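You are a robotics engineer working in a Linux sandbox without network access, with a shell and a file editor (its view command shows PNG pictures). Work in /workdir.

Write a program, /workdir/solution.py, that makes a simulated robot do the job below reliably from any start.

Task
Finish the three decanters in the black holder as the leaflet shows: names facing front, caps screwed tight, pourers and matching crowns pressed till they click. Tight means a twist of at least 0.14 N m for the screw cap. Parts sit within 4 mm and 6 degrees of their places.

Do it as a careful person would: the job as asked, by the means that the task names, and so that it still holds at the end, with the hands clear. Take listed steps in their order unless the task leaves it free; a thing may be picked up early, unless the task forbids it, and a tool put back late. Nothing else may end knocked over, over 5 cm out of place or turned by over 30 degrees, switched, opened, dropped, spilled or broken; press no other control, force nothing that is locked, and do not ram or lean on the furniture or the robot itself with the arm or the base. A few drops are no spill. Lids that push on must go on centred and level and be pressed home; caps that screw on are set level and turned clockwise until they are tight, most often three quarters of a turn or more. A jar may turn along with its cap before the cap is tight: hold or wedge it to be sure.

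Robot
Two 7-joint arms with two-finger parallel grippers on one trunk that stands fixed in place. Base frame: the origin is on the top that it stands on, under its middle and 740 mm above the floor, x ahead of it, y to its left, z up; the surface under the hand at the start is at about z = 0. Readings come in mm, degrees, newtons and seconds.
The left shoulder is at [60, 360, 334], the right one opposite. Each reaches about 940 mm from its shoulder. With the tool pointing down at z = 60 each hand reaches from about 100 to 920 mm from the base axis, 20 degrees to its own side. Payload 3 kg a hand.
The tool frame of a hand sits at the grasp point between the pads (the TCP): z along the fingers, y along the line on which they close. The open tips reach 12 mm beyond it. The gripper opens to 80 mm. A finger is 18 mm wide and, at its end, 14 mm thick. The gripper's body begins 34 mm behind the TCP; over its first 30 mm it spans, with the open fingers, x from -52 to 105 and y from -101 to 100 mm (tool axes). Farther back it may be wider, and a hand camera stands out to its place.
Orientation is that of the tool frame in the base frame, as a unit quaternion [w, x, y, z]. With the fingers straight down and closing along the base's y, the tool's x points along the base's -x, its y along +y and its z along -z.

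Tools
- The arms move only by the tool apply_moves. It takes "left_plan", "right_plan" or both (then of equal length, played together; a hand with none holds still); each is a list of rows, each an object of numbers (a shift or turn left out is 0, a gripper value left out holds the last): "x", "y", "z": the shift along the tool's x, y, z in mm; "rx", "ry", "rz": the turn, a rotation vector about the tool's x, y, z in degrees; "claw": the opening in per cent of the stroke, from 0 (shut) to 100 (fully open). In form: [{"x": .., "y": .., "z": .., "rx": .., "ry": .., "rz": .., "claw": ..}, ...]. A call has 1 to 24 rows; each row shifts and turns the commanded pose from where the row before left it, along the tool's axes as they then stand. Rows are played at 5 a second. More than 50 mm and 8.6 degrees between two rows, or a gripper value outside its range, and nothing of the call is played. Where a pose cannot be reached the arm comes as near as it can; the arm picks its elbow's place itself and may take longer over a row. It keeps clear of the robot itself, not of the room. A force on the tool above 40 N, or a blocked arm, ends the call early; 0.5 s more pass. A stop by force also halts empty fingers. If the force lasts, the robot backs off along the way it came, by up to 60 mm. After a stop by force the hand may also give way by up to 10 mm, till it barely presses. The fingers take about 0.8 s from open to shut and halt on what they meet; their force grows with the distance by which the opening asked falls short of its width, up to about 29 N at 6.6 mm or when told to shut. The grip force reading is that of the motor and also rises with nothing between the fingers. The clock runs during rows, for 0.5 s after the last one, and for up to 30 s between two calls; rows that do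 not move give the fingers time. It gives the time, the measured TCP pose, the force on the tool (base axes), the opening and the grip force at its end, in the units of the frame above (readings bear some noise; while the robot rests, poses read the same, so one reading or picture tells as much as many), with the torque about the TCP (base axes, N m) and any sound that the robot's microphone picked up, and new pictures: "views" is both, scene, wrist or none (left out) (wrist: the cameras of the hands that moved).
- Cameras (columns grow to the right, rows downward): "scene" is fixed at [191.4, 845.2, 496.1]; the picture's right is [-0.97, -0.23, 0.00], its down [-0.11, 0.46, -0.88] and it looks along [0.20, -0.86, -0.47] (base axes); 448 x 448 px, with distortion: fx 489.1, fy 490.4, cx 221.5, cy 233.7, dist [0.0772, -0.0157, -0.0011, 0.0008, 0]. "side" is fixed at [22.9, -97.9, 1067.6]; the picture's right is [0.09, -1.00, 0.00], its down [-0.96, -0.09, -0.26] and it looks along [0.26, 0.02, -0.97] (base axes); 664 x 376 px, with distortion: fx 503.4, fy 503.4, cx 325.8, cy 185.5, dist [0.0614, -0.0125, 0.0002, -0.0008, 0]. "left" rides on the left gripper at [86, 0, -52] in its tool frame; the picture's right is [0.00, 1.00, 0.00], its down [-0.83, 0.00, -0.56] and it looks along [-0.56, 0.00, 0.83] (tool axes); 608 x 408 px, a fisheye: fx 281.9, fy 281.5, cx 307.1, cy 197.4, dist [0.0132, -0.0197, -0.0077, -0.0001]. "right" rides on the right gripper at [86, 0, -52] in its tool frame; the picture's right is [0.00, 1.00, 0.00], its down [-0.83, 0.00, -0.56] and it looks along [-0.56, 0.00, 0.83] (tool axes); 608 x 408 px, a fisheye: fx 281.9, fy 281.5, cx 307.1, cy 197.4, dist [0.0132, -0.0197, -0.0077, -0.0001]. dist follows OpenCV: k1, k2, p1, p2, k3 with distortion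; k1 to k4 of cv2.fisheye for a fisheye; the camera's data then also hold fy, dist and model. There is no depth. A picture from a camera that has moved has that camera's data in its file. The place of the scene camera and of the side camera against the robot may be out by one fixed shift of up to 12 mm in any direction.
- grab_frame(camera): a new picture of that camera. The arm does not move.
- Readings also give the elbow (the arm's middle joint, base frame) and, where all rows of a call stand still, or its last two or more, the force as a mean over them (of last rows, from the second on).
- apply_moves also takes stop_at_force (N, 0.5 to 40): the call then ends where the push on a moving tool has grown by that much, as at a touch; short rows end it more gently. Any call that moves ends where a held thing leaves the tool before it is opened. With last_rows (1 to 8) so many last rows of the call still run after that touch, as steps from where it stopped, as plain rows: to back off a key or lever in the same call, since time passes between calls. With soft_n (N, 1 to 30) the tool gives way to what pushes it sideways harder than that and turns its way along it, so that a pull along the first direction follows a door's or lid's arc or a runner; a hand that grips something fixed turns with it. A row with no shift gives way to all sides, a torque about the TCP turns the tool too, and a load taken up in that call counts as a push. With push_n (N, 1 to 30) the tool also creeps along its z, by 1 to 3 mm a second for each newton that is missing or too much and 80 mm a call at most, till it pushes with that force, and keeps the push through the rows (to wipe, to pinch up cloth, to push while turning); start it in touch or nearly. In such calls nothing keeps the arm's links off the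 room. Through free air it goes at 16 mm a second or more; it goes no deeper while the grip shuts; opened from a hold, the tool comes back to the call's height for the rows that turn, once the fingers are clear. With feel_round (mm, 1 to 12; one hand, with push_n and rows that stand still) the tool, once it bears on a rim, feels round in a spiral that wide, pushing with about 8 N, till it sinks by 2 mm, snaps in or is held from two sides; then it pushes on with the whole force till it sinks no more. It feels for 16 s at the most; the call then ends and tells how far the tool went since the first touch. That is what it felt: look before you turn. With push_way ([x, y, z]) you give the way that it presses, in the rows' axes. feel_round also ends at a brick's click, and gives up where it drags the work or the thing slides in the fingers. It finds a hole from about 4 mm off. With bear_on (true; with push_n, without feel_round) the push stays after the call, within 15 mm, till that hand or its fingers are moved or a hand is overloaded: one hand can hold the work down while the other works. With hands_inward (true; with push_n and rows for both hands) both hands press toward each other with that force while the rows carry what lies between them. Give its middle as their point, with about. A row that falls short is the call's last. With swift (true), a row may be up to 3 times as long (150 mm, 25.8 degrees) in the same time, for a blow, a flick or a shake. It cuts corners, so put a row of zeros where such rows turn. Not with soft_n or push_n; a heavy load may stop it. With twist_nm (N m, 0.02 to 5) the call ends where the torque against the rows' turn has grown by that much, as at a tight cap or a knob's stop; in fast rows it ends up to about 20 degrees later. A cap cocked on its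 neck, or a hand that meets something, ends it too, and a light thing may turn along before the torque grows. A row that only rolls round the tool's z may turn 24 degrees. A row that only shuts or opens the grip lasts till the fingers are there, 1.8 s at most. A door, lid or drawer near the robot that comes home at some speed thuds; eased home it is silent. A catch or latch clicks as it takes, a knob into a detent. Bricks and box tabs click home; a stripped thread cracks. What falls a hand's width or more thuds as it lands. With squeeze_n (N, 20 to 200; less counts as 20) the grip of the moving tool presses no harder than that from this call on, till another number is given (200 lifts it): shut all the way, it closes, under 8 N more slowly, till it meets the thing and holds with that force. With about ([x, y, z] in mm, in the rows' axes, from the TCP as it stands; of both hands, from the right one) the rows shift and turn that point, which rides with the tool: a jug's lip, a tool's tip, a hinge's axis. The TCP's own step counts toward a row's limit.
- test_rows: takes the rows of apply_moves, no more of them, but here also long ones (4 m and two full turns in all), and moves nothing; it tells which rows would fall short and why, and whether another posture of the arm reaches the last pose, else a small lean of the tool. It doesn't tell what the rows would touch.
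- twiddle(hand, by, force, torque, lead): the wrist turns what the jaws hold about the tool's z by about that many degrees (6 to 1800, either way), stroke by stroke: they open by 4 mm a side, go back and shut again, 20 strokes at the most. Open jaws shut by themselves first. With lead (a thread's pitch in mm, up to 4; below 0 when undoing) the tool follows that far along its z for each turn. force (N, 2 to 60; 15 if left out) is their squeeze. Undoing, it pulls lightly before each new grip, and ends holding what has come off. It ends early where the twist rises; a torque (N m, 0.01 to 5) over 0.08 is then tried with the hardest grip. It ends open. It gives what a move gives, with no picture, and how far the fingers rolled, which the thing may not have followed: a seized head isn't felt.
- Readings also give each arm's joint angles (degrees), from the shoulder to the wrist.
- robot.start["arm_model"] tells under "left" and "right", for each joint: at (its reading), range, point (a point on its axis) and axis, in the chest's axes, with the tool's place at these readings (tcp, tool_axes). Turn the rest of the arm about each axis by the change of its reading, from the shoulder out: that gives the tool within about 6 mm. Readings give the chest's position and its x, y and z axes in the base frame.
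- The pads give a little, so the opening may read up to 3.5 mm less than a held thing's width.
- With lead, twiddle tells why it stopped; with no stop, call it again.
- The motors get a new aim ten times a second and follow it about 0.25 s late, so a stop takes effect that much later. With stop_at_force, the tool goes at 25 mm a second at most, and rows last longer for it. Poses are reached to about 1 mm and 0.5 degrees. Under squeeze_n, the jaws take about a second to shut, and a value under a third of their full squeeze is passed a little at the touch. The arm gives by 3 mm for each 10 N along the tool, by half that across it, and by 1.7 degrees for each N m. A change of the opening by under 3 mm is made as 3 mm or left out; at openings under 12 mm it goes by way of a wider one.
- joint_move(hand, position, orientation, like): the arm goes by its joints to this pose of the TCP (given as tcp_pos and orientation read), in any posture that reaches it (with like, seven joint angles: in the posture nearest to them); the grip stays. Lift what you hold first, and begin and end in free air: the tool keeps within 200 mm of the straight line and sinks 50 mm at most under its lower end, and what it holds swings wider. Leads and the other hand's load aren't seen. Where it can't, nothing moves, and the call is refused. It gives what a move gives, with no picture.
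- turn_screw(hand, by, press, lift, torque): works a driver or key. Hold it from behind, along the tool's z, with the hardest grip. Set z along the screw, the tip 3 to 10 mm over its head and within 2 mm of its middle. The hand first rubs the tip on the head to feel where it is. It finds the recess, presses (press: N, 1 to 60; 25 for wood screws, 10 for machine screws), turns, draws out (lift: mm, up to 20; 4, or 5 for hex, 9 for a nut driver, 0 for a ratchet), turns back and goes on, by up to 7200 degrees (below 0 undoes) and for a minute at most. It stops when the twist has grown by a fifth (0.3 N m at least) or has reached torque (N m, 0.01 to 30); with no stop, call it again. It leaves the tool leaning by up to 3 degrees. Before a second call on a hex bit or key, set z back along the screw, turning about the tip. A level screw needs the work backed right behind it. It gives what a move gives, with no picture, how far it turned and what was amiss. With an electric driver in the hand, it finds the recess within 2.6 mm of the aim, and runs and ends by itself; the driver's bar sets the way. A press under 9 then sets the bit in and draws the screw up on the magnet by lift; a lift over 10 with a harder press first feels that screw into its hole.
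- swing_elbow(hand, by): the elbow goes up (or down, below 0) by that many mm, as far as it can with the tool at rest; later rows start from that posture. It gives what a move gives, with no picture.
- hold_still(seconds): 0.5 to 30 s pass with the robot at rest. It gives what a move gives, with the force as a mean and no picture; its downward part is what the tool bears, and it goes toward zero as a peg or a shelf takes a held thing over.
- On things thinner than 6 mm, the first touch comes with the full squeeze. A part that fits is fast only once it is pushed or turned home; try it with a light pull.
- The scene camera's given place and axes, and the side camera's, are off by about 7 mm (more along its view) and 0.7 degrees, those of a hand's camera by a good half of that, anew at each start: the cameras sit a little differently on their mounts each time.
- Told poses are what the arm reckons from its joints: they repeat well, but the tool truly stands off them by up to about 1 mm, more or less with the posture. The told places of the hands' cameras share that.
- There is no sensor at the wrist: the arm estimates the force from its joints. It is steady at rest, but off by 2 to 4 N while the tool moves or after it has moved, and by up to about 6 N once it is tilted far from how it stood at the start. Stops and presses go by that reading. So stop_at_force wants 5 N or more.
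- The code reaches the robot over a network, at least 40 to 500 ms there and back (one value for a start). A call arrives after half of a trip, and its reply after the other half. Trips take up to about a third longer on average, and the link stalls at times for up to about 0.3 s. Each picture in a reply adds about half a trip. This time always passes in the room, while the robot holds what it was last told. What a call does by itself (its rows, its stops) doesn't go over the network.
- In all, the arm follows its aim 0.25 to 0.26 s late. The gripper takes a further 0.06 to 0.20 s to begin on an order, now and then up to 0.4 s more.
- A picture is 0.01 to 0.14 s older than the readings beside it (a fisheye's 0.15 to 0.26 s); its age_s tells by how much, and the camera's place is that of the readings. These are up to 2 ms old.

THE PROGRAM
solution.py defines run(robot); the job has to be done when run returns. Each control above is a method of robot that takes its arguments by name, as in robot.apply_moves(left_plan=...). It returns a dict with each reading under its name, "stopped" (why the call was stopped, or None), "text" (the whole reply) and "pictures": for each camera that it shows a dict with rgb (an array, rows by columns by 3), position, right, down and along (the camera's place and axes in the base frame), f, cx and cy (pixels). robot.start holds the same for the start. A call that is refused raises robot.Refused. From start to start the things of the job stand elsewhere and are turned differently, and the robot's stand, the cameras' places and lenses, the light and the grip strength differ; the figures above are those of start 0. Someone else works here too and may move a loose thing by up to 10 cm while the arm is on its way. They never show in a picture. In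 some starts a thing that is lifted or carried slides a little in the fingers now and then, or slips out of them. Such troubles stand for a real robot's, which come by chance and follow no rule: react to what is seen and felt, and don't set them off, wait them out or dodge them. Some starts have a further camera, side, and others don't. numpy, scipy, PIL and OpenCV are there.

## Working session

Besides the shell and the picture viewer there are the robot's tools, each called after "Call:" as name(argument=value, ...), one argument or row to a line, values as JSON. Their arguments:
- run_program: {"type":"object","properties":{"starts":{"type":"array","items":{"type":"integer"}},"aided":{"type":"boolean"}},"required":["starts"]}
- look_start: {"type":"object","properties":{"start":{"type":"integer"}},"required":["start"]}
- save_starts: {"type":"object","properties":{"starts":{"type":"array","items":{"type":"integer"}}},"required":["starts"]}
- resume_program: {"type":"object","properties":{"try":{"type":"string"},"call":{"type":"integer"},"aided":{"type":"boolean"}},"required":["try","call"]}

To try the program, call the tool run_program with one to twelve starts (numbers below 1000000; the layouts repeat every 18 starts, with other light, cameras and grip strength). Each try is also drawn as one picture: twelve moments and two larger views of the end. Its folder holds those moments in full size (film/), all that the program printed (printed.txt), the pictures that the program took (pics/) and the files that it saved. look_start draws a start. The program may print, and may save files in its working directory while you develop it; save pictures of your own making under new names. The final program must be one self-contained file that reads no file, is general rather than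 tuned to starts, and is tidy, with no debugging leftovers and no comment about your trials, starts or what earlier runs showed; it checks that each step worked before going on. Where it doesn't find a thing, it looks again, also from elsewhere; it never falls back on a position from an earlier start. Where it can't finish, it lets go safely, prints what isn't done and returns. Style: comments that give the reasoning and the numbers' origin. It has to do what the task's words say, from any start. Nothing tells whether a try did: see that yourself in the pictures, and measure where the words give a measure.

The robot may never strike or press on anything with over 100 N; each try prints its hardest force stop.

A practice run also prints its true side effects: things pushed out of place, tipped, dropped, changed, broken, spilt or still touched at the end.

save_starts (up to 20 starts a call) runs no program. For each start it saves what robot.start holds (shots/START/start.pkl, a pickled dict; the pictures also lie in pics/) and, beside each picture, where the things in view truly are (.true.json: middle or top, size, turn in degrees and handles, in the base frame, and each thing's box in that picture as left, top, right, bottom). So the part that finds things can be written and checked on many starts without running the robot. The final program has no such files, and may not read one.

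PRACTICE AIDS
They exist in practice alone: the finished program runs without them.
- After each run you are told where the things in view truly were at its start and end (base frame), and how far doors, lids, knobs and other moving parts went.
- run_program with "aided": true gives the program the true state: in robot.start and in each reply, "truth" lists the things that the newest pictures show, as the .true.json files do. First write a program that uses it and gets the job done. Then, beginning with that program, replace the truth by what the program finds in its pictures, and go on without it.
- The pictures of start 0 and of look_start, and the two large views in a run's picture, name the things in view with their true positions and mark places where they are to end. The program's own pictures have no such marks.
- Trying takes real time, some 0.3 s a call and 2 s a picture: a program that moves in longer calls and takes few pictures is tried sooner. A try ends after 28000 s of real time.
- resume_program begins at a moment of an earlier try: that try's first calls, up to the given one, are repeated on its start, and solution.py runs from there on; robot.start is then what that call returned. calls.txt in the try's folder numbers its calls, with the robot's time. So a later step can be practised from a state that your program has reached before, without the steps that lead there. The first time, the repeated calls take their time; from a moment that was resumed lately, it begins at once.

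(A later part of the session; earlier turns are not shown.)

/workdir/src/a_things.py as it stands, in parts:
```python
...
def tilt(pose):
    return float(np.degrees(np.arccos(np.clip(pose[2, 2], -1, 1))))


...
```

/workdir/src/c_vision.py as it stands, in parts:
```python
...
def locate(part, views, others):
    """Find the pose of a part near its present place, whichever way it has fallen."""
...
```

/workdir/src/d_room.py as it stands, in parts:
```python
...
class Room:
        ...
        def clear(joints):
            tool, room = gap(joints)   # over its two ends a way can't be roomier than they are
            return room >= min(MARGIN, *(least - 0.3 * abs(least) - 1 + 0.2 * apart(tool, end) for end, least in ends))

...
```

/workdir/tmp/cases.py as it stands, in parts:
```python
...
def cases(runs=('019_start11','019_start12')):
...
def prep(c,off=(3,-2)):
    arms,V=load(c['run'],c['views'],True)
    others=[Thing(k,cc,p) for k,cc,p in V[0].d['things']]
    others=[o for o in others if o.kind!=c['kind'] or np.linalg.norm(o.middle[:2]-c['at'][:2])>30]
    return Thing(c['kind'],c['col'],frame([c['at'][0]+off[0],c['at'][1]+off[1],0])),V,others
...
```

```bash
cd /workdir && for s in 11 28; do echo == $s; grep -n "DROP\|SETBACK\|examined\|put down\|^pick\|^hold\|^touched\|40 N\|force on" runs/030_start$s/log.txt | sed -E 's/\.[0-9]+([], ])/\1/g' | cut -c1-170 | awk 'NR>6' ; done
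```

```text
== 11
115:   . #100 206 r apply 6x{x:-0,z:3.7} {'stop_at_force': 6} at [295, -39, 149] j [53, -4, 1, 154, -4, 34, -26] F [-0, -0, -2] T [0, 0, 0] w 23 stopped in row 2 (right h
116:touched at 24 rest 8 shift 0,0 off [ 0 -0] heard  | at [295, -39, 92] yaw -0 true [295, -39, 93] yaw -89 tilt 0
123:   . #106 215 r apply 6x{x:-0,z:3.7} {'stop_at_force': 6} at [294, -40, 132] j [52, -1, 2, 154, -5, 31, -26] F [-0, -1, -1] T [0, -0, 0] w 23 stopped in row 6 (right 
124:touched at 8 rest 8 shift -1,0 off [-1 -0] heard  | at [295, -41, 76] yaw -0 true [295, -40, 76] yaw -89 tilt 0
134:pick red decanter right yaw 85 lean 5 tilt 0 opening 56 | at [480, 305, 68] yaw 32 true [481, 305, 68] yaw -57 tilt 0
147:DROP red decanter from [482. 303. 115.]
150:SETBACK the red decanter has slipped out of the fingers | at [481, 303, 114] yaw 33 true [586, 283, 33] yaw -102 tilt 90
182:examined red decanter in 4 views: tilt 90 az -13 like 0 | at [586, 282, 33] yaw 24 true [586, 283, 33] yaw -102 tilt 90
184:pick red decanter left yaw -43 lean 24 tilt 90 opening 80 | at [586, 282, 33] yaw 24 true [586, 283, 33] yaw -102 tilt 90
192:   . #173 355 l apply 1x{x:4,y:0,z:10.8} {'stop_at_force': 9} at [540, 295, 45] j [-34, 32, 34, 148, -6, -11, -44] F [-1, 0, 0] T [0, -0, 0] w 80 stopped in row 1 (le
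193:SETBACK the hand does not get down to the red decanter
222:examined red decanter in 4 views: tilt 90 az -13 like 0 | at [586, 280, 33] yaw 24 true [586, 280, 33] yaw -103 tilt 90
224:pick red decanter left yaw -43 lean 16 tilt 90 opening 80 | at [586, 280, 33] yaw 24 true [586, 280, 33] yaw -103 tilt 90
231:   . #214 450 l apply 1x{x:2,y:-0,z:11.3} {'stop_at_force': 9} at [541, 292, 45] j [-20, 26, 25, 146, 3, -2, -45] F [0, 0, -0] T [0, -0, 0] w 80 stopped in row 1 (lef
232:SETBACK the hand does not get down to the red decanter
260:examined red decanter in 4 views: tilt 90 az -12 like 0 | at [590, 303, 26] yaw -9 true [590, 303, 26] yaw -101 tilt 90
262:pick red decanter right yaw 168 lean -48 tilt 90 opening 80 | at [590, 303, 26] yaw -9 true [590, 303, 26] yaw -101 tilt 90
279:put down red decanter at [ 421. -490.   40.] yaw 180 lean -42 tilt 96
290:touched -1 | at [470, -490, 28] yaw 0 true [470, -490, 29] yaw -90 tilt 95
308:examined red decanter in 4 views: tilt 90 az -0 like 0 | at [470, -489, 26] yaw -0 true [471, -490, 26] yaw -90 tilt 90
310:pick red decanter right yaw -0 lean -36 tilt 90 opening 52 | at [470, -489, 26] yaw -0 true [471, -490, 26] yaw -90 tilt 90
324:put down red decanter at [ 515. -487.  124.] yaw -90 lean 54 tilt 0
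331:   . #310 670 r apply 8x{x:1,z:1.1} {'stop_at_force': 6} at [515, -488, 125] j [79, 60, -71, 144, 8, 25, 96] F [-0, -2, 4] T [0, -0, 0] w 23 stopped in row 7 (right h
332:touched 1 | at [515, -491, 69] yaw -89 true [515, -494, 69] yaw -180 tilt 3
354:examined red decanter in 4 views: tilt 0 az 0 like 0 | at [514, -496, 68] yaw -90 true [515, -496, 68] yaw -180 tilt 0
356:pick red decanter right yaw 15 lean -0 tilt 0 opening 56 | at [514, -496, 68] yaw -90 true [515, -496, 68] yaw -180 tilt 0
373:hold n 138 change [ 0  0 -0] [-0  0  0] like 0 | at [295, 70, 122] yaw 0 true [295, 72, 123] yaw -91 tilt 0
379:   . #355 781 r apply 6x{z:3.7} {'stop_at_force': 6} at [295, 69, 149] j [52, 8, 9, 140, -2, 32, -41] F [-0, -1, -1] T [0, 0, 0] w 23 stopped in row 2 (right hand): t
380:touched at 24 rest 8 shift 0,0 off [-0  0] heard  | at [294, 69, 92] yaw 0 true [295, 71, 93] yaw -92 tilt 0
387:   . #361 790 r apply 6x{z:3.7} {'stop_at_force': 6} at [296, 68, 148] j [51, 8, 10, 140, -2, 32, -41] F [-0, -0, -1] T [0, 0, -0] w 23 stopped in row 2 (right hand):
388:touched at 24 rest 8 shift -1,0 off [-0 -0] heard  | at [295, 69, 92] yaw 0 true [295, 70, 92] yaw -92 tilt 0
395:   . #367 798 r apply 6x{z:3.7} {'stop_at_force': 6} at [295, 70, 149] j [51, 8, 10, 139, -2, 33, -41] F [-0, -0, 0] T [-0, 0, 0] w 23 stopped in row 2 (right hand): 
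396:touched at 25 rest 8 shift 1,0 off [0 0] heard  | at [294, 70, 93] yaw 0 true [294, 71, 94] yaw -92 tilt 0
403:   . #373 807 r apply 6x{z:3.7} {'stop_at_force': 6} at [295, 69, 149] j [50, 8, 10, 140, -2, 32, -41] F [-0, -0, 0] T [0, 0, -0] w 23 stopped in row 3 (right hand): 
404:touched at 24 rest 8 shift 0,1 off [-0  0] heard  | at [294, 69, 92] yaw 0 true [294, 71, 93] yaw -92 tilt 0
411:   . #379 815 r apply 6x{z:3.7} {'stop_at_force': 6} at [296, 69, 148] j [50, 8, 11, 140, -2, 32, -41] F [-0, -0, -1] T [0, -0, 0] w 23 stopped in row 2 (right hand):
412:touched at 24 rest 8 shift 0,-1 off [-0 -1. ] heard  | at [295, 69, 92] yaw 0 true [296, 70, 93] yaw -91 tilt 0
419:   . #385 824 r apply 6x{z:3.7} {'stop_at_force': 6} at [294, 70, 150] j [50, 8, 11, 140, -3, 32, -40] F [0, -1, -0] T [0, 0, 0] w 23 stopped in row 2 (right hand): t
420:touched at 26 rest 8 shift 2,0 off [ 1 -0] heard  | at [294, 71, 94] yaw -0 true [294, 72, 95] yaw -92 tilt 0
427:   . #391 832 r apply 6x{z:3.7} {'stop_at_force': 6} at [293, 70, 150] j [50, 8, 12, 140, -3, 33, -40] F [-0, -0, 1] T [0, -0, 0] w 23 stopped in row 2 (right hand): 
428:touched at 26 rest 8 shift 1,1 off [2 1] heard  | at [293, 71, 94] yaw -0 true [293, 72, 95] yaw -92 tilt 0
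435:   . #397 840 r apply 6x{z:3.7} {'stop_at_force': 6} at [293, 69, 149] j [49, 8, 12, 140, -3, 32, -40] F [0, -0, -0] T [-0, -0, -0] w 23 stopped in row 3 (right hand)
436:touched at 25 rest 8 shift 0,2 off [0 0] heard  | at [293, 69, 93] yaw 0 true [294, 70, 94] yaw -92 tilt 0
443:   . #403 849 r apply 6x{z:3.7} {'stop_at_force': 6} at [295, 69, 149] j [48, 8, 12, 139, -2, 33, -41] F [-1, -0, 0] T [0, 0, -0] w 23 stopped in row 3 (right hand): 
444:touched at 24 rest 8 shift -1,1 off [-0  0] heard  | at [294, 69, 92] yaw -0 true [295, 70, 93] yaw -92 tilt 1
451:   . #409 857 r apply 6x{z:3.7} {'stop_at_force': 6} at [296, 67, 149] j [48, 8, 13, 140, -3, 32, -40] F [-0, 0, -0] T [-0, 0, -0] w 23 stopped in row 2 (right hand):
452:touched at 25 rest 8 shift -2,0 off [-1 -0] heard  | at [295, 68, 93] yaw -0 true [295, 69, 94] yaw -92 tilt 0
459:   . #415 865 r apply 6x{z:3.7} {'stop_at_force': 6} at [296, 68, 149] j [48, 8, 13, 140, -3, 32, -40] F [0, -0, -1] T [0, 0, 0] w 23 stopped in row 2 (right hand): t
460:touched at 25 rest 8 shift -1,-1 off [-1 -1] heard  | at [296, 68, 93] yaw -0 true [296, 70, 94] yaw -92 tilt 0
467:   . #421 874 r apply 6x{z:3.7} {'stop_at_force': 6} at [297, 70, 150] j [47, 8, 13, 139, -3, 33, -41] F [-1, -1, -0] T [0, 0, 0] w 23 stopped in row 2 (right hand): 
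468:touched at 25 rest 8 shift -0,-2 off [ 0 -1] heard  | at [296, 70, 93] yaw 0 true [297, 72, 94] yaw -91 tilt 1
475:   . #427 882 r apply 6x{z:3.7} {'stop_at_force': 6} at [296, 70, 150] j [47, 8, 14, 139, -3, 33, -40] F [-1, -2, 0] T [0, -0, 0] w 23 stopped in row 2 (right hand): 
476:touched at 26 rest 8 shift 1,-1 off [ 1.  -1] heard  | at [296, 71, 94] yaw 0 true [296, 72, 94] yaw -92 tilt 1
478:SETBACK the red decanter does not go on
481:put down red decanter at [335. 320. 124.] yaw 120 lean 0 tilt 0
486:touched -0 | at [335, 320, 68] yaw 16 true [335, 320, 68] yaw -75 tilt 1
501:examined red decanter in 4 views: tilt 0 az 0 like 0 | at [336, 319, 68] yaw -166 true [336, 320, 68] yaw -75 tilt 0
503:pick red decanter right yaw 120 lean -0 tilt 0 opening 56 | at [336, 319, 68] yaw -166 true [336, 320, 68] yaw -75 tilt 0
516:SETBACK the red decanter has slipped out of the fingers | at [337, 317, 115] yaw -165 true [376, 387, 58] yaw -53 tilt 65
547:examined red decanter in 4 views: tilt 90 az 61 like 0 | at [385, 404, 33] yaw 81 true [386, 405, 33] yaw -30 tilt 90
549:pick red decanter left yaw -119 lean 28 tilt 90 opening 52 | at [385, 404, 33] yaw 81 true [386, 405, 33] yaw -30 tilt 90
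563:put down red decanter at [382. 410. 125.] yaw 0 lean -60 tilt 2
567:   . #513 1074 l apply 8x{x:-1,z:0.9} {'stop_at_force': 6} at [382, 409, 126] j [-3, 22, -2, 128, -4, 90, -4] F [0, -1, -1] T [-0, 0, -0] w 23 stopped in row 8 (left 
568:touched 1 | at [380, 409, 70] yaw -133 true [380, 409, 69] yaw 45 tilt 2
588:examined red decanter in 4 views: tilt 0 az 0 like 0 | at [382, 408, 68] yaw 135 true [383, 409, 68] yaw 45 tilt 0
590:pick red decanter right yaw -120 lean -20 tilt 0 opening 56 | at [382, 408, 68] yaw 135 true [383, 409, 68] yaw 45 tilt 0
609:hold n 98 change [ 0  0.  -0. ] [-0.  -0.   1] like 0 | at [294, 70, 123] yaw 1 true [294, 71, 123] yaw -90 tilt 0
615:   . #558 1175 r apply 6x{x:-1,z:3.4} {'stop_at_force': 6} at [295, 69, 152] j [69, 14, -4, 127, -13, 56, -29] F [-0, -1, 0] T [0, -0, -0] w 23 stopped in row 2 (righ
616:touched at 25 rest 8 shift 0,0 off [-0.  -0] heard  | at [294, 69, 93] yaw 0 true [294, 71, 93] yaw -91 tilt 0
623:   . #564 1183 r apply 6x{x:-1,z:3.4} {'stop_at_force': 6} at [295, 68, 151] j [69, 14, -4, 127, -14, 55, -29] F [-1, -0, 0] T [-0, -0, -0] w 23 stopped in row 3 (rig
624:touched at 24 rest 8 shift -1,0 off [-1 -1. ] heard  | at [295, 68, 92] yaw 0 true [295, 70, 93] yaw -91 tilt 0
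631:   . #570 1192 r apply 6x{x:-1,z:3.4} {'stop_at_force': 6} at [294, 70, 152] j [68, 14, -3, 127, -14, 56, -29] F [-0, -0, 1] T [0, 0, -0] w 23 stopped in row 2 (right
632:touched at 25 rest 8 shift 1,0 off [ 0 -0] heard  | at [294, 70, 93] yaw 0 true [294, 71, 94] yaw -91 tilt 0
639:   . #576 1200 r apply 6x{x:-1,z:3.4} {'stop_at_force': 6} at [296, 69, 151] j [67, 14, -3, 127, -14, 56, -29] F [-0, -1, -1] T [0, -0, 0] w 23 stopped in row 3 (righ
640:touched at 24 rest 8 shift 0,1 off [-0 -1. ] heard  | at [296, 69, 92] yaw 0 true [295, 70, 92] yaw -91 tilt 0
647:   . #582 1210 r apply 6x{x:-1,z:3.4} {'stop_at_force': 6} at [296, 68, 135] j [66, 16, -2, 128, -14, 53, -29] F [-1, -3, 0] T [0, 0, 0] w 23 stopped in row 6 (right 
648:touched at 8 rest 8 shift 0,-1 off [-0 -1] heard  | at [296, 69, 76] yaw 0 true [295, 70, 76] yaw -91 tilt 0
658:pick collar left yaw 35 lean -5 tilt 0 opening 62 | at [423, 63, 6] true [424, 64, 6] yaw -130 tilt 0
679:hold n 105 change [0 0 0] [ 0. -0.  0.] like 1 | at [294, -150, 174] true [294, -150, 174] yaw 80 tilt 0
686:   . #615 1269 l apply 8x{x:-0,z:3.6} {'stop_at_force': 6} at [295, -149, 128] j [69, 21, -3, 122, -4, 40, -46] F [0, -1, -0] T [0, -0, 0] w 39 stopped in row 8 (left
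687:touched at 114 rest 114 shift 0,0 off [0 0] heard  | at [295, -150, 120] true [295, -150, 120] yaw 80 tilt 0
693:pick collar right yaw -15 lean -5 tilt 0 opening 62 | at [179, 43, 6] true [180, 43, 6] yaw 23 tilt 0
710:DROP collar from [220.  27. 102.]
713:SETBACK the collar has slipped out of the fingers | at [220, 26, 102] true [217, 29, 6] yaw 34 tilt 0
739:examined collar in 4 views: tilt 0 az 0 like 1 | at [217, 28, 6] true [217, 29, 6] yaw 34 tilt 0
741:pick collar right yaw -15 lean 10 tilt 0 opening 62 | at [217, 28, 6] true [217, 29, 6] yaw 34 tilt 0
763:hold n 98 change [-0 -0 -0] [0. 0. 0.] like 1 | at [296, 69, 173] true [296, 70, 174] yaw 174 tilt 0
770:   . #694 1419 r apply 8x{x:0,z:3.6} {'stop_at_force': 6} at [295, 70, 128] j [65, 10, -4, 142, 23, 26, -84] F [-2, -0, 2] T [0, -0, 0] w 40 stopped in row 8 (right h
771:touched at 113 rest 114 shift 0,0 off [ 1 -0] heard  | at [295, 70, 119] true [295, 71, 120] yaw 174 tilt 0
777:pick collar left yaw 35 lean -5 tilt 0 opening 62 | at [445, -189, 6] true [446, -189, 6] yaw 15 tilt 0
798:hold n 104 change [1 0 0] [-0. -0.  0.] like 1 | at [294, -41, 174] true [294, -41, 175] yaw -134 tilt 0
805:   . #723 1470 l apply 8x{x:-0,z:3.6} {'stop_at_force': 6} at [296, -40, 128] j [59, 8, 1, 142, -8, 32, -48] F [1, -1, -0] T [0, 0, 0] w 40 stopped in row 8 (left han
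806:touched at 113 rest 114 shift 0,0 off [0 1] heard  | at [296, -41, 119] true [296, -41, 120] yaw -135 tilt 0
812:pick pourer left yaw -150 lean 10 tilt 0 opening 42 | at [244, -315, 15] true [245, -315, 15] yaw -90 tilt 0
825:DROP pourer from [ 246. -315.   62.]
828:SETBACK the pourer has slipped out of the fingers | at [245, -314, 61] true [244, -316, 15] yaw -101 tilt 0
848:pick pourer left yaw -150 lean 10 tilt 0 opening 42 | at [244, -315, 15] true [244, -316, 15] yaw -101 tilt 0
866:hold n 124 change [ 1  0 -0] [-0.   0  0. ] like 0 | at [294, -41, 180] true [295, -40, 181] yaw -71 tilt 0
873:   . #782 1582 l apply 3x{x:0,z:3.1} {'stop_at_force': 6} at [295, -39, 162] j [49, 2, 10, 147, 18, 28, -77] F [-0, -1, -0] T [0, -0, 0] w 21 stopped in row 3 (left h
874:touched at 133 rest 133 shift 0,0 off [0 0] heard  | at [294, -41, 146] true [295, -39, 147] yaw -71 tilt 0
882:pick pourer left yaw 30 lean -20 tilt 0 opening 42 | at [244, -370, 15] true [245, -370, 15] yaw -90 tilt 0
901:hold n 147 change [-0  0 -0] [-0. -0.  0.] like 0 | at [296, 69, 180] true [296, 70, 180] yaw 147 tilt 0
908:   . #811 1635 l apply 3x{x:-1,z:3.0} {'stop_at_force': 6} at [295, 69, 163] j [51, -4, 4, 149, -14, 52, -24] F [0, -0, -0] T [0, 0, 0] w 22 stopped in row 3 (left ha
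909:touched at 134 rest 133 shift 0,0 off [0 0] heard  | at [296, 70, 147] true [295, 70, 147] yaw 147 tilt 0
910:   . #812 1638 l apply 6x{x:-0,z:1.7} {'stop_at_force': 22} at [295, 69, 162] j [51, -4, 4, 149, -14, 52, -24] F [0, -2, -0] T [0, -0, -0] w 22 stopped in row 6 (left
917:pick pourer left yaw 40 lean -25 tilt 0 opening 42 | at [244, -425, 15] true [245, -425, 15] yaw -90 tilt 0
931:DROP pourer from [ 245. -424.   77.]
934:SETBACK the pourer has slipped out of the fingers | at [245, -423, 77] true [245, -425, 15] yaw -79 tilt 0
954:pick pourer left yaw 40 lean -25 tilt 0 opening 42 | at [244, -425, 15] true [245, -425, 15] yaw -79 tilt 0
968:DROP pourer from [ 247. -424.   71.]
971:SETBACK the pourer has slipped out of the fingers | at [246, -423, 71] true [244, -424, 15] yaw -78 tilt 0
991:pick pourer left yaw 40 lean -25 tilt 0 opening 42 | at [244, -425, 15] true [244, -424, 15] yaw -78 tilt 0
1004:DROP pourer from [ 244. -424.   62.]
1007:SETBACK the pourer has slipped out of the fingers | at [243, -423, 61] true [247, -425, 25] yaw 144 tilt 165
1027:pick pourer left yaw 40 lean -25 tilt 0 opening 42 | at [244, -425, 15] true [247, -425, 25] yaw 144 tilt 165
1048:hold n 93 change [0 0 0] [-0. -0.  0.] like 0 | at [296, -149, 181] true [295, -152, 193] yaw -7 tilt 169
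1056:touched at 130 rest 133 shift 0,0 off [0 0] heard  | at [295, -150, 143] true [295, -152, 155] yaw -7 tilt 169
1063:SETBACK the pourer did not click
1066:put down pourer at [ 424. -130.   30.] yaw -30 lean -24 tilt 1
1071:touched -2 | at [424, -130, 10] true [426, -132, 22] yaw 73 tilt 174
1085:examined pourer in 4 views: tilt 0 az 0 like 0 | at [401, -114, 13] true [401, -116, 11] yaw 51 tilt 68
1087:pick pourer left yaw 165 lean 5 tilt 0 opening 42 | at [401, -114, 13] true [401, -116, 11] yaw 51 tilt 68
1099:   . #982 1987 l apply 3x{x:-0,z:-7.3}  at [406, -116, 36] j [48, 36, 5, 115, 0, 33, -142] F [2, -2, 6] T [0, -0, 0] w 0 stopped in row 2 (left hand): the force on t
1100:SETBACK the pourer has slipped out of the fingers | at [406, -116, 20] true [405, -117, 12] yaw 72 tilt 90
== 28
116:   . #101 187 r apply 6x{x:1,z:3.3} {'stop_at_force': 6} at [294, -39, 134] j [43, 8, 12, 139, -8, 58, -186] F [0, -0, -1] T [0, 0, 0] w 23 stopped in row 6 (right ha
117:touched at 7 rest 8 shift 0,0 off [-0 -0] heard  | at [295, -39, 75] yaw 179 true [295, -39, 76] yaw 90 tilt 0
126:pick red decanter right yaw -125 lean -10 tilt 0 opening 56 | at [529, 292, 68] yaw 91 true [530, 292, 68] yaw 1 tilt 0
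143:hold n 141 change [-0  0 -0] [-0.   0  0] like 0 | at [294, 69, 122] yaw -0 true [295, 70, 123] yaw -90 tilt 0
149:   . #128 227 r apply 6x{x:-0,z:3.6} {'stop_at_force': 6} at [295, 70, 134] j [66, 11, -3, 138, -16, 35, -67] F [0, -0, -1] T [0, 0, 0] w 23 stopped in row 6 (right h
150:touched at 8 rest 8 shift 0,0 off [0 0. ] heard  | at [294, 70, 76] yaw -0 true [295, 70, 76] yaw -90 tilt 0
159:pick collar left yaw -10 lean -5 tilt 0 opening 62 | at [399, 124, 6] true [400, 124, 6] yaw -89 tilt 0
175:DROP collar from [399. 124.  74.]
178:SETBACK the collar has slipped out of the fingers | at [399, 124, 74] true [399, 120, 6] yaw -86 tilt 0
207:examined collar in 4 views: tilt 0 az 0 like 1 | at [399, 120, 6] true [399, 120, 6] yaw -86 tilt 0
209:pick collar right yaw -15 lean -10 tilt 0 opening 62 | at [399, 120, 6] true [399, 120, 6] yaw -86 tilt 0
223:DROP collar from [398. 121.  75.]
226:SETBACK the collar has slipped out of the fingers | at [397, 121, 75] true [398, 121, 6] yaw -88 tilt 0
251:examined collar in 4 views: tilt 0 az 0 like 1 | at [398, 121, 6] true [398, 121, 6] yaw -88 tilt 0
253:pick collar right yaw -10 lean -5 tilt 0 opening 62 | at [398, 121, 6] true [398, 121, 6] yaw -88 tilt 0
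272:hold n 104 change [ 0  0 -0] [-0.   0 -0. ] like 1 | at [294, 70, 174] true [295, 71, 174] yaw 49 tilt 0
279:   . #254 430 r apply 8x{x:-0,z:3.6} {'stop_at_force': 6} at [293, 71, 129] j [63, 12, -1, 138, -8, 34, -54] F [0, -1, 0] T [0, 0, 0] w 40 stopped in row 8 (right han
280:touched at 114 rest 114 shift 0,0 off [0 0. ] heard  | at [293, 70, 120] true [294, 71, 120] yaw 49 tilt 0
286:pick collar left yaw -165 lean -10 tilt 0 opening 62 | at [178, -6, 6] true [178, -6, 6] yaw -85 tilt 0
303:DROP collar from [179.  -6.  53.]
306:SETBACK the collar has slipped out of the fingers | at [178, -5, 53] true [177, -9, 6] yaw -79 tilt 0
342:examined collar in 4 views: tilt 0 az 0 like 1 | at [177, -8, 6] true [177, -9, 6] yaw -79 tilt 0
344:pick collar left yaw -165 lean -5 tilt 0 opening 62 | at [177, -8, 6] true [177, -9, 6] yaw -79 tilt 0
365:hold n 112 change [0 0 0] [-0.   0 -0. ] like 1 | at [296, -39, 174] true [297, -39, 175] yaw -19 tilt 0
372:   . #342 594 l apply 8x{x:-0,z:3.6} {'stop_at_force': 6} at [294, -40, 129] j [64, 8, -4, 142, -5, 33, -40] F [-1, 0, 2] T [-0, -0, 0] w 41 stopped in row 8 (left ha
373:touched at 113 rest 114 shift 0,0 off [1.  0] heard  | at [294, -40, 119] true [295, -41, 120] yaw -19 tilt 0
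379:pick collar left yaw -115 lean 5 tilt 0 opening 62 | at [175, -242, 6] true [175, -243, 6] yaw 62 tilt 0
393:DROP collar from [ 173. -243.   66.]
396:SETBACK the collar has slipped out of the fingers | at [173, -242, 66] true [173, -244, 6] yaw 61 tilt 0
420:examined collar in 2 views: tilt 0 az 0 like 1 | at [173, -243, 6] true [173, -244, 6] yaw 61 tilt 0
422:pick collar left yaw -120 lean 5 tilt 0 opening 62 | at [173, -243, 6] true [173, -244, 6] yaw 61 tilt 0
436:DROP collar from [ 171. -243.   66.]
439:SETBACK the collar has slipped out of the fingers | at [171, -243, 65] true [171, -243, 6] yaw 61 tilt 0
463:examined collar in 2 views: tilt 0 az 0 like 1 | at [171, -243, 6] true [171, -243, 6] yaw 61 tilt 0
465:pick collar left yaw -120 lean 5 tilt 0 opening 62 | at [171, -243, 6] true [171, -243, 6] yaw 61 tilt 0
466:SETBACK joint_move was refused: it found no way there; nothing moved
469:pick collar left yaw -115 lean 10 tilt 0 opening 62 | at [171, -243, 6] true [171, -243, 6] yaw 61 tilt 0
482:DROP collar from [ 171. -244.   66.]
485:SETBACK the collar has slipped out of the fingers | at [170, -243, 65] true [172, -242, 6] yaw 60 tilt 0
```

```bash
cd /workdir && cat > tmp/dstat.py <<'E'
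import glob,re,numpy as np
from collections import Counter
rows=[];cnt={}
for d in sorted(glob.glob('runs/02[5-9]_start*')+glob.glob('runs/03*_start*')):
    cur=None
    for l in open(d+'/log.txt'):
        if l.startswith('pick'): kind=[k for k in ('decanter','collar','pourer','cap','crown') if k in l[:22]][0]; seq=[]; cnt.setdefault(kind,[]).append((d,seq,l.split()[3 if kind in('decanter','crown') else 2]))
        m=re.match(r'touched at (\S+) rest (\S+) shift (\S+) .*at (\[.*?\])(?: yaw (\S+))? true (\[.*\]) yaw (\S+)',l)
        if m: seq.append((float(m[1])-float(m[2]),m[3],np.array(eval(m[4])),m[5],np.array(eval(m[6])),float(m[7])))
for k,v in cnt.items(): print(k,sorted(Counter(len(s) for _,s,_ in v if s).items()))
Y=[]
for d,s,side in cnt['decanter']:
    if s:
        y=(s[0][5]+45)%90-45; Y.append(y)
        if len(s)>1: print(d[5:],side,[(round(t[0]),t[1]) for t in s][:6],'yaw',y,'err',(s[0][4]-s[0][2]).round(1)[:2])
print(sorted(Counter(Y).items()))
E
python3 tmp/dstat.py
```

```text
decanter [(1, 87), (2, 7), (3, 1), (5, 2), (6, 1), (13, 1)]
collar [(1, 90)]
pourer [(1, 78), (2, 1)]
cap [(1, 69), (2, 3)]
crown [(1, 55), (2, 7), (3, 3), (9, 1), (13, 1)]
025_start27 right [(17, '0.0,0.0'), (17, '1.1,0.0'), (1, '-1.1,0.0')] yaw -1.0 err [0.  0.6]
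026_start49 left [(17, '0.0,0.0'), (0, '1.1,0.0')] yaw 1.0 err [-0.6 -0.5]
026_start50 right [(17, '0.0,0.0'), (0, '1.1,0.0')] yaw 0.0 err [ 0.2 -0.1]
027_start46 right [(18, '0.0,0.0'), (0, '-1.1,0.0')] yaw 1.0 err [-1.1  0.6]
028_start54 right [(17, '0.0,0.0'), (16, '-1.1,0.0'), (17, '1.1,0.0'), (17, '0.0,1.1'), (0, '0.0,-1.1')] yaw -2.0 err [ 0.  -0.6]
028_start57 right [(17, '0.0,0.0'), (0, '-1.1,0.0')] yaw 0.0 err [0.4 0.2]
029_start3 right [(18, '0.0,0.0'), (17, '-1.1,0.0'), (18, '1.1,0.0'), (18, '0.0,1.1'), (16, '0.0,-1.1'), (0, '2.2,0.0')] yaw 4.0 err [-0.9 -0.7]
030_start11 right [(17, '0.0,0.0'), (0, '-1.1,0.0')] yaw 1.0 err [-0.3  0.7]
030_start11 right [(17, '0.0,0.0'), (16, '-1.1,0.0'), (18, '1.1,0.0'), (17, '0.0,1.1'), (17, '0.0,-1.1'), (19, '2.2,0.0')] yaw -2.0 err [0.3 1.5]
030_start11 right [(18, '0.0,0.0'), (17, '-1.1,0.0'), (18, '1.1,0.0'), (16, '0.0,1.1'), (1, '0.0,-1.1')] yaw -1.0 err [-0.9  1.1]
030_start3 left [(17, '0.0,0.0'), (0, '-1.1,0.0')] yaw 2.0 err [-0.4 -0.8]
030_start3 right [(17, '0.0,0.0'), (0, '-1.1,0.0')] yaw 0.0 err [0.9 0.4]
[(-2.0, 3), (-1.0, 13), (0.0, 63), (1.0, 15), (2.0, 4), (4.0, 1)]
```

```bash
cd /workdir && cat >> tmp/dstat.py <<'E'
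for k in ('crown','cap','pourer'):
  for d,s,side in cnt[k]:
    if len(s)>1: print(k,d[5:],side,[(round(t[0]),t[1]) for t in s][:9],'err',(s[0][4]-s[0][2]).round(1))
E
python3 tmp/dstat.py | tail -17
```

```text
[(-2.0, 3), (-1.0, 13), (0.0, 63), (1.0, 15), (2.0, 4), (4.0, 1)]
crown 025_start22 right [(31, '0.0,0.0'), (35, '1.1,0.0'), (0, '-1.1,0.0')] err [-1.5  0.2 -0.5]
crown 025_start22 right [(33, '0.0,0.0'), (35, '1.1,0.0'), (1, '-1.1,0.0')] err [-1.   0.8 -0.5]
crown 026_start51 left [(31, '0.0,0.0'), (34, '1.1,0.0'), (1, '-1.1,0.0')] err [-0.8 -0.7 -0.2]
crown 026_start53 right [(14, '0.0,0.0'), (32, '1.1,0.0'), (21, '-1.1,0.0'), (20, '0.0,1.1'), (40, '0.0,-1.1'), (40, '2.2,0.0'), (40, '1.6,1.6'), (40, '0.0,2.2'), (38, '-1.6,1.6')] err [-0.3  1.5  0. ]
crown 027_start36 left [(33, '0.0,0.0'), (0, '-1.1,0.0')] err [ 0.2 -0.8 -0.2]
crown 027_start36 right [(34, '0.0,0.0'), (0, '-1.1,0.0')] err [ 0.1  1.2 -0.3]
crown 027_start36 right [(33, '0.0,0.0'), (0, '-1.1,0.0')] err [ 0.7  1.  -0.5]
crown 028_start64 right [(33, '0.0,0.0'), (0, '-1.1,0.0')] err [-0.3 -0.4 -0.9]
crown 030_start3 left [(33, '0.0,0.0'), (0, '-1.1,0.0')] err [-0.1 -1.4 -0.3]
crown 030_start3 right [(35, '0.0,0.0'), (35, '-1.1,0.0'), (37, '1.1,0.0'), (35, '0.0,1.1'), (37, '0.0,-1.1'), (37, '2.2,0.0'), (37, '1.6,1.6'), (36, '0.0,2.2'), (2, '-1.6,1.6')] err [ 0.1  1.1 -0.4]
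crown 030_start44 right [(33, '0.0,0.0'), (0, '-1.1,0.0')] err [-0.2  0.2  0.5]
crown 030_start49 right [(31, '0.0,0.0'), (1, '-1.1,0.0')] err [-0.3  0.9 -0.4]
cap 026_start52 left [(16, '0.0,0.0'), (-2, '1.1,0.0')] err [-0.6  3.3  1.5]
cap 026_start52 left [(16, '0.0,0.0'), (-1, '1.1,0.0')] err [1.5 3.  1. ]
cap 027_start36 right [(18, '0.0,0.0'), (-1, '-1.1,0.0')] err [ 0.2  0.3 -0.3]
pourer 026_start49 left [(10, '0.0,0.0'), (0, '1.1,0.0')] err [0.2 3.7 0.1]
```

```bash
cd /workdir && cat > tmp/pb2.py <<'E'
exec(open('tmp/cases.py').read())
import off
src=open('src/c_vision.py').read()
from PIL import Image
runs=[d.split('/')[1] for d in sorted(glob.glob('runs/019_start*')+glob.glob('runs/02[0-9]_start*')+glob.glob('runs/03*_start*')) if __import__('os').path.exists(d+'/log.txt')]
C=[c for c in cases(runs) if c['kind']=='pourer' and c['at'][2]<40]
real_fit=off.fit; rec=[]
def fit2(*a,**k):
    r=real_fit(*a,**k); rec.append(r); return r
off.fit=fit2
for c in C:
    try: p,V,o=prep(c)
    except Exception as e: continue
    if not V or min(np.linalg.norm(v.eye-c['at']) for v in V)>300: continue
    rec.clear(); off.locate(p,V,o)
    print(c['run'],c['views'],'true',c['at'],c['tilt'],'was',c['got'],'now',round(tilt(p.pose)),'vals',np.round(p.vals[2:4]),'fallen/upright',rec,round(rec[1]/max(rec[0],1),2),'misfit',round(p.misfit,3),flush=True)
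E
timeout 570 python3 tmp/pb2.py
```

```text
019_start11 [19, 20, 21, 22] true [ 289. -334.   11.] 68 was 69 now 68 vals [ 0. 69.] fallen/upright [279, 181] 0.65 misfit -0.595
019_start11 [24, 25] true [ 143. -179.   13.] 0 was 146 now 0 vals [  5. 163.] fallen/upright [82, 189] 2.3 misfit -0.438
019_start11 [27, 28, 29, 30] true [447. 543.  12.] 90 was 91 now 90 vals [-0. 89.] fallen/upright [229, 169] 0.74 misfit -0.491
019_start11 [32, 33, 34, 35] true [512. 576.   7.] 93 was 0 now 0 vals [ -6. 169.] fallen/upright [62, 89] 1.44 misfit -0.804
019_start12 [19, 20, 21, 22] true [ 340. -391.   12.] 90 was 89 now 89 vals [ 0. 88.] fallen/upright [238, 215] 0.9 misfit -0.529
019_start12 [24, 25, 26, 27] true [498. 315.  12.] 90 was 90 now 92 vals [-0. 93.] fallen/upright [270, 189] 0.7 misfit -0.44
019_start12 [29, 30, 31, 32] true [503. 317.  13.] 0 was 142 now 0 vals [ -4. 143.] fallen/upright [168, 362] 2.15 misfit -0.365
019_start12 [34, 35, 36, 37] true [498. 397.  11.] 68 was 68 now 69 vals [ 0. 68.] fallen/upright [284, 202] 0.71 misfit -0.548
019_start12 [39, 40, 41, 42] true [501. 405.  13.] 0 was 145 now 0 vals [ -3. 144.] fallen/upright [149, 365] 2.45 misfit -0.422
019_start12 [44, 45, 46, 47] true [500. 405.  11.] 68 was 69 now 69 vals [ 0. 68.] fallen/upright [258, 205] 0.79 misfit -0.454
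019_start12 [49, 50, 51, 52] true [500. 405.  13.] 0 was 151 now 0 vals [ -3. 142.] fallen/upright [173, 374] 2.16 misfit -0.414
019_start12 [54, 55, 56, 57] true [495. 441.  12.] 90 was 90 now 93 vals [ 0. 89.] fallen/upright [247, 173] 0.7 misfit -0.505
019_start12 [62, 63, 64, 65] true [535. 404.  11.] 68 was 68 now 67 vals [-0. 67.] fallen/upright [310, 168] 0.54 misfit -0.503
019_start12 [67, 68, 69, 70] true [501. 405.  13.] 0 was 146 now 0 vals [ -3. 143.] fallen/upright [154, 370] 2.4 misfit -0.451
019_start12 [72, 73, 74, 75] true [495. 392.  12.] 90 was 91 now 93 vals [-0. 92.] fallen/upright [264, 165] 0.62 misfit -0.496
019_start12 [77, 78, 79, 80] true [503. 405.  13.] 0 was 0 now 0 vals [  3. 142.] fallen/upright [172, 373] 2.17 misfit -0.395
019_start12 [82, 83, 84, 85] true [500. 405.  13.] 0 was 145 now 0 vals [ -3. 155.] fallen/upright [155, 368] 2.37 misfit -0.446
019_start12 [150, 151, 152, 153] true [499. 405.  11.] 68 was 68 now 68 vals [-0. 68.] fallen/upright [276, 178] 0.64 misfit -0.574
019_start12 [155, 156, 157, 158] true [501. 405.  13.] 0 was 143 now 0 vals [ -3. 145.] fallen/upright [150, 377] 2.51 misfit -0.434
019_start12 [160, 161, 162, 163] true [504. 407.  11.] 68 was 70 now 70 vals [ 0. 68.] fallen/upright [263, 200] 0.76 misfit -0.558
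019_start12 [165, 166, 167, 168] true [500. 405.  13.] 0 was 145 now 0 vals [ -3. 158.] fallen/upright [176, 375] 2.13 misfit -0.431
019_start12 [170, 171, 172, 173] true [501. 405.  11.] 68 was 68 now 68 vals [-0. 68.] fallen/upright [298, 190] 0.64 misfit -0.577
019_start12 [175, 176, 177, 178] true [501. 405.  13.] 0 was 146 now 0 vals [ -3. 145.] fallen/upright [168, 373] 2.22 misfit -0.432
019_start12 [180, 181, 182, 183] true [499. 409.  12.] 90 was 90 now 91 vals [ 0. 90.] fallen/upright [244, 176] 0.72 misfit -0.52
019_start12 [185, 186, 187, 188] true [503. 406.  13.] 0 was 151 now 0 vals [ -3. 142.] fallen/upright [165, 374] 2.27 misfit -0.418
019_start12 [190, 191, 192, 193] true [499. 412.  12.] 90 was 90 now 91 vals [ 0. 90.] fallen/upright [214, 179] 0.84 misfit -0.519
019_start12 [195, 196, 197, 198] true [502. 406.  13.] 0 was 145 now 0 vals [ -3. 152.] fallen/upright [164, 378] 2.3 misfit -0.408
019_start12 [200, 201, 202, 203] true [497. 448.  11.] 68 was 68 now 68 vals [ 0. 67.] fallen/upright [275, 191] 0.69 misfit -0.541
019_start12 [205, 206, 207, 208] true [502. 405.  13.] 0 was 152 now 0 vals [ -3. 141.] fallen/upright [174, 374] 2.15 misfit -0.453
019_start12 [210, 211, 212, 213] true [489. 406.  12.] 90 was 91 now 90 vals [ 0. 91.] fallen/upright [231, 176] 0.76 misfit -0.517
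019_start12 [215, 216, 217, 218] true [458. 404.  13.] 0 was 0 now 0 vals [ -3. 145.] fallen/upright [150, 373] 2.49 misfit -0.427
019_start12 [223, 224, 225, 226] true [485. 402.  11.] 68 was 69 now 69 vals [-0. 69.] fallen/upright [268, 196] 0.73 misfit -0.563
019_start12 [228, 229, 230, 231] true [458. 405.  13.] 0 was 0 now 0 vals [ -4. 142.] fallen/upright [160, 371] 2.32 misfit -0.414
019_start12 [233, 234, 235, 236] true [455. 405.  13.] 0 was 144 now 0 vals [ -3. 143.] fallen/upright [160, 369] 2.31 misfit -0.43
019_start12 [264, 265, 266, 267] true [455. 405.  13.] 0 was 141 now 0 vals [ -4. 141.] fallen/upright [178, 366] 2.06 misfit -0.459
019_start12 [272, 273, 274, 275] true [455. 405.  13.] 0 was 145 now 0 vals [ -3. 143.] fallen/upright [166, 367] 2.21 misfit -0.43
020_start11 [19, 20, 21, 22] true [ 396. -201.   12.] 90 was 86 now 89 vals [ 0. 87.] fallen/upright [270, 172] 0.64 misfit -0.471
020_start11 [24, 25, 26, 27] true [ 471. -471.   12.] 90 was 93 now 93 vals [ 0. 90.] fallen/upright [247, 142] 0.57 misfit -0.638
020_start11 [29, 30, 31, 32] true [ 473. -490.   13.] 0 was 0 now 0 vals [ -5. 175.] fallen/upright [173, 364] 2.1 misfit -0.599
020_start11 [34, 35, 36, 37] true [ 471. -490.   13.] 0 was 0 now 0 vals [ -4. 188.] fallen/upright [182, 343] 1.88 misfit -0.567
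020_start11 [124, 125, 126, 127] true [ 344. -296.   11.] 68 was 69 now 69 vals [-0. 69.] fallen/upright [258, 194] 0.75 misfit -0.575
020_start11 [129, 130, 131, 132] true [ 517. -446.   13.] 0 was 0 now 0 vals [ -3. 147.] fallen/upright [139, 355] 2.55 misfit -0.489
020_start11 [134, 135, 136, 137] true [426. -85.  13.] 0 was 0 now 0 vals [  2. 159.] fallen/upright [91, 171] 1.88 misfit -0.263
020_start12 [19, 20, 21, 22] true [ 302. -316.   13.] 0 was 0 now 0 vals [ -3. 158.] fallen/upright [162, 343] 2.12 misfit -0.422
020_start12 [24, 25, 26, 27] true [ 425. -131.   13.] 0 was 0 now 0 vals [  3. 151.] fallen/upright [143, 351] 2.45 misfit -0.32
020_start12 [32, 33, 34, 35] true [ 425. -131.   13.] 0 was 0 now 0 vals [  3. 140.] fallen/upright [145, 315] 2.17 misfit -0.321
020_start12 [40, 41, 42, 43] true [ 425. -131.   13.] 0 was 0 now 0 vals [  4. 150.] fallen/upright [146, 348] 2.38 misfit -0.329
020_start12 [48, 49, 50, 51] true [ 425. -131.   13.] 0 was 0 now 0 vals [ -3. 132.] fallen/upright [138, 342] 2.48 misfit -0.352
020_start12 [86, 87, 88, 89] true [ 406. -165.   11.] 68 was 70 now 70 vals [ 0. 69.] fallen/upright [258, 188] 0.73 misfit -0.413
020_start12 [91, 92, 93, 94] true [339. 230.  13.] 0 was 0 now 0 vals [  4. 193.] fallen/upright [153, 367] 2.4 misfit -0.398
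020_start12 [96, 97, 98, 99] true [380. 230.  13.] 0 was 0 now 0 vals [ -3. 140.] fallen/upright [159, 356] 2.24 misfit -0.357
020_start26 [19, 20, 21, 22] true [ 295. -314.   11.] 68 was 67 now 66 vals [ 0. 69.] fallen/upright [276, 181] 0.66 misfit -0.641
020_start26 [24, 25, 26, 27] true [516. 278.  13.] 0 was 0 now 0 vals [ -4. 166.] fallen/upright [173, 371] 2.14 misfit -0.536
020_start26 [29, 30, 31, 32] true [514. 319.  13.] 0 was 0 now 0 vals [  3. 151.] fallen/upright [148, 361] 2.44 misfit -0.465
020_start26 [110, 111, 112, 113] true [408. 316.  14.] 139 was 140 now 140 vals [  0. 140.] fallen/upright [163, 159] 0.98 misfit -0.519
020_start27 [19, 20, 21, 22] true [ 327. -248.   13.] 180 was 174 now 179 vals [ -1. 179.] fallen/upright [146, 126] 0.86 misfit -0.496
020_start27 [24, 25, 26, 27] true [298. 513.  14.] 139 was 144 now 145 vals [  0. 148.] fallen/upright [187, 170] 0.91 misfit -0.634
020_start27 [29, 30, 31, 32] true [301. 502.  11.] 68 was 70 now 70 vals [-0. 72.] fallen/upright [243, 176] 0.72 misfit -0.534
020_start27 [34, 35, 36, 37] true [334. 508.  13.] 0 was 0 now 0 vals [  7. 188.] fallen/upright [145, 296] 2.04 misfit -0.504
020_start27 [39, 40, 41, 42] true [334. 509.  13.] 0 was 0 now 0 vals [  7. 183.] fallen/upright [151, 313] 2.07 misfit -0.486
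020_start27 [77, 78, 79, 80] true [334. 509.  13.] 0 was 0 now 0 vals [  7. 173.] fallen/upright [163, 309] 1.9 misfit -0.509
020_start27 [89, 90, 91, 92] true [334. 509.  13.] 0 was 0 now 0 vals [  7. 174.] fallen/upright [155, 280] 1.81 misfit -0.494
020_start27 [97, 98] true [512. 644.  13.] 0 was 0 now 0 vals [  4. 143.] fallen/upright [71, 162] 2.28 misfit -0.433
020_start27 [100, 101, 102, 103] true [380. 512.  13.] 0 was 0 now 0 vals [  5. 160.] fallen/upright [136, 308] 2.26 misfit -0.47
020_start28 [19, 20, 21, 22] true [ 313. -315.   11.] 68 was 72 now 72 vals [ 0. 73.] fallen/upright [265, 148] 0.56 misfit -0.504
020_start28 [24, 25, 26, 27] true [517. 414.  12.] 90 was 90 now 92 vals [-0. 90.] fallen/upright [244, 136] 0.56 misfit -0.542
020_start28 [29, 30, 31, 32] true [383. 412.  13.] 0 was 0 now 0 vals [  4. 164.] fallen/upright [158, 362] 2.29 misfit -0.409
020_start28 [34, 35, 36, 37] true [425. 410.  13.] 0 was 0 now 0 vals [  4. 143.] fallen/upright [152, 357] 2.35 misfit -0.466
020_start28 [198, 199, 200, 201] true [438. 401.  13.] 180 was 179 now 180 vals [  0. 179.] fallen/upright [176, 150] 0.85 misfit -0.578
020_start31 [19, 20, 21, 22] true [ 371. -281.   12.] 90 was 96 now 95 vals [ 0. 93.] fallen/upright [246, 155] 0.63 misfit -0.52
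020_start31 [24, 25, 26, 27] true [517. 338.  11.] 68 was 40 now 59 vals [ 0. 56.] fallen/upright [84, 96] 1.14 misfit 0.097
020_start31 [31, 32, 33, 34] true [517. 338.  11.] 68 was 72 now 72 vals [-0. 72.] fallen/upright [241, 141] 0.59 misfit -0.509
020_start31 [36, 37, 38, 39] true [515. 410.  13.] 0 was 0 now 0 vals [ -3. 142.] fallen/upright [168, 368] 2.19 misfit -0.442
020_start31 [41, 42, 43, 44] true [515. 410.  13.] 0 was 0 now 0 vals [ -3. 145.] fallen/upright [149, 363] 2.44 misfit -0.459
020_start31 [121, 122, 123, 124] true [577. 411.  12.] 90 was 92 now 93 vals [-0. 91.] fallen/upright [228, 164] 0.72 misfit -0.534
020_start31 [126, 127, 128, 129] true [474. 411.  13.] 0 was 0 now 0 vals [ -3. 148.] fallen/upright [151, 377] 2.5 misfit -0.446
020_start31 [131, 132, 133, 134] true [471. 411.  13.] 0 was 0 now 0 vals [ -3. 143.] fallen/upright [164, 364] 2.22 misfit -0.463
020_start31 [267, 268, 269, 270] true [471. 411.  13.] 0 was 0 now 0 vals [ -3. 149.] fallen/upright [150, 367] 2.45 misfit -0.466
020_start31 [275, 276, 277, 278] true [471. 411.  13.] 0 was 0 now 0 vals [ -3. 145.] fallen/upright [156, 367] 2.35 misfit -0.461
029_start11 [63, 64, 65, 66] true [362. -96.  12.] 90 was 87 now 87 vals [-0. 86.] fallen/upright [288, 158] 0.55 misfit -0.462
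029_start3 [71, 72, 73, 74] true [324.   4.  19.] 68 was 95 now 95 vals [ 7. 95.] fallen/upright [169, 172] 1.02 misfit -0.429
029_start44 [74, 75, 76, 77] true [ 328. -331.   11.] 68 was 68 now 69 vals [ 1. 70.] fallen/upright [268, 140] 0.52 misfit -0.61
029_start44 [86, 87] true [  12. -254.   14.] 139 was 0 now 129 vals [ 35. 128.] fallen/upright [49, 60] 1.22 misfit -0.588
029_start44 [107, 108] true [ 328. -331.   11.] 68 was 51 now 0 vals [0. 0.] fallen/upright [0, 0] 0.0 misfit 0.0
030_start11 [127, 128, 129, 130] true [ 401. -116.   11.] 68 was 0 now 69 vals [-0. 70.] fallen/upright [271, 156] 0.58 misfit -0.349
030_start3 [47, 48, 49, 50] true [ 225. -282.   26.] 90 was 90 now 92 vals [13. 89.] fallen/upright [286, 153] 0.53 misfit -0.457
030_start3 [56, 57, 58, 59] true [469. 330.  12.] 90 was 93 now 93 vals [-0. 90.] fallen/upright [237, 174] 0.73 misfit -0.52
030_start3 [61, 62, 63, 64] true [429. 330.  13.] 0 was 0 now 0 vals [  4. 144.] fallen/upright [149, 383] 2.57 misfit -0.397
030_start44 [55, 56, 57, 58] true [ 321. -288.   12.] 90 was 0 now 0 vals [-0. 68.] fallen/upright [36, 73] 2.03 misfit -0.193
030_start44 [59, 60, 61, 62] true [ 321. -288.   12.] 90 was 97 now 96 vals [ 1. 93.] fallen/upright [201, 137] 0.68 misfit -0.488
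030_start44 [68, 69, 70, 71] true [471. 317.  12.] 90 was 93 now 94 vals [ 0. 94.] fallen/upright [230, 153] 0.67 misfit -0.515
030_start44 [73, 74, 75, 76] true [428. 320.  13.] 0 was 0 now 0 vals [  4. 125.] fallen/upright [141, 353] 2.5 misfit -0.381
030_start44 [81, 82, 83, 84] true [429. 321.  13.] 0 was 0 now 0 vals [ -3. 147.] fallen/upright [121, 367] 3.03 misfit -0.393
030_start52 [77, 78] true [ 198. -425.   13.] 180 was 44 now 44 vals [ 0. 44.] fallen/upright [116, 108] 0.93 misfit -0.212
030_start52 [80, 81, 82, 83] true [383. 414.  14.] 139 was 140 now 140 vals [ -0. 138.] fallen/upright [164, 168] 1.02 misfit -0.521
030_start52 [85, 86, 87, 88] true [514. 408.  12.] 90 was 91 now 91 vals [-0. 90.] fallen/upright [253, 160] 0.63 misfit -0.507
030_start52 [90, 91, 92, 93] true [472. 412.  13.] 0 was 0 now 0 vals [ -3. 148.] fallen/upright [153, 375] 2.45 misfit -0.456
030_start52 [98, 99, 100, 101] true [493. 336.  11.] 68 was 68 now 67 vals [ 0. 68.] fallen/upright [292, 214] 0.73 misfit -0.608
030_start52 [103, 104, 105, 106] true [472. 364.  13.] 0 was 0 now 0 vals [ -3. 130.] fallen/upright [159, 305] 1.92 misfit -0.397
```

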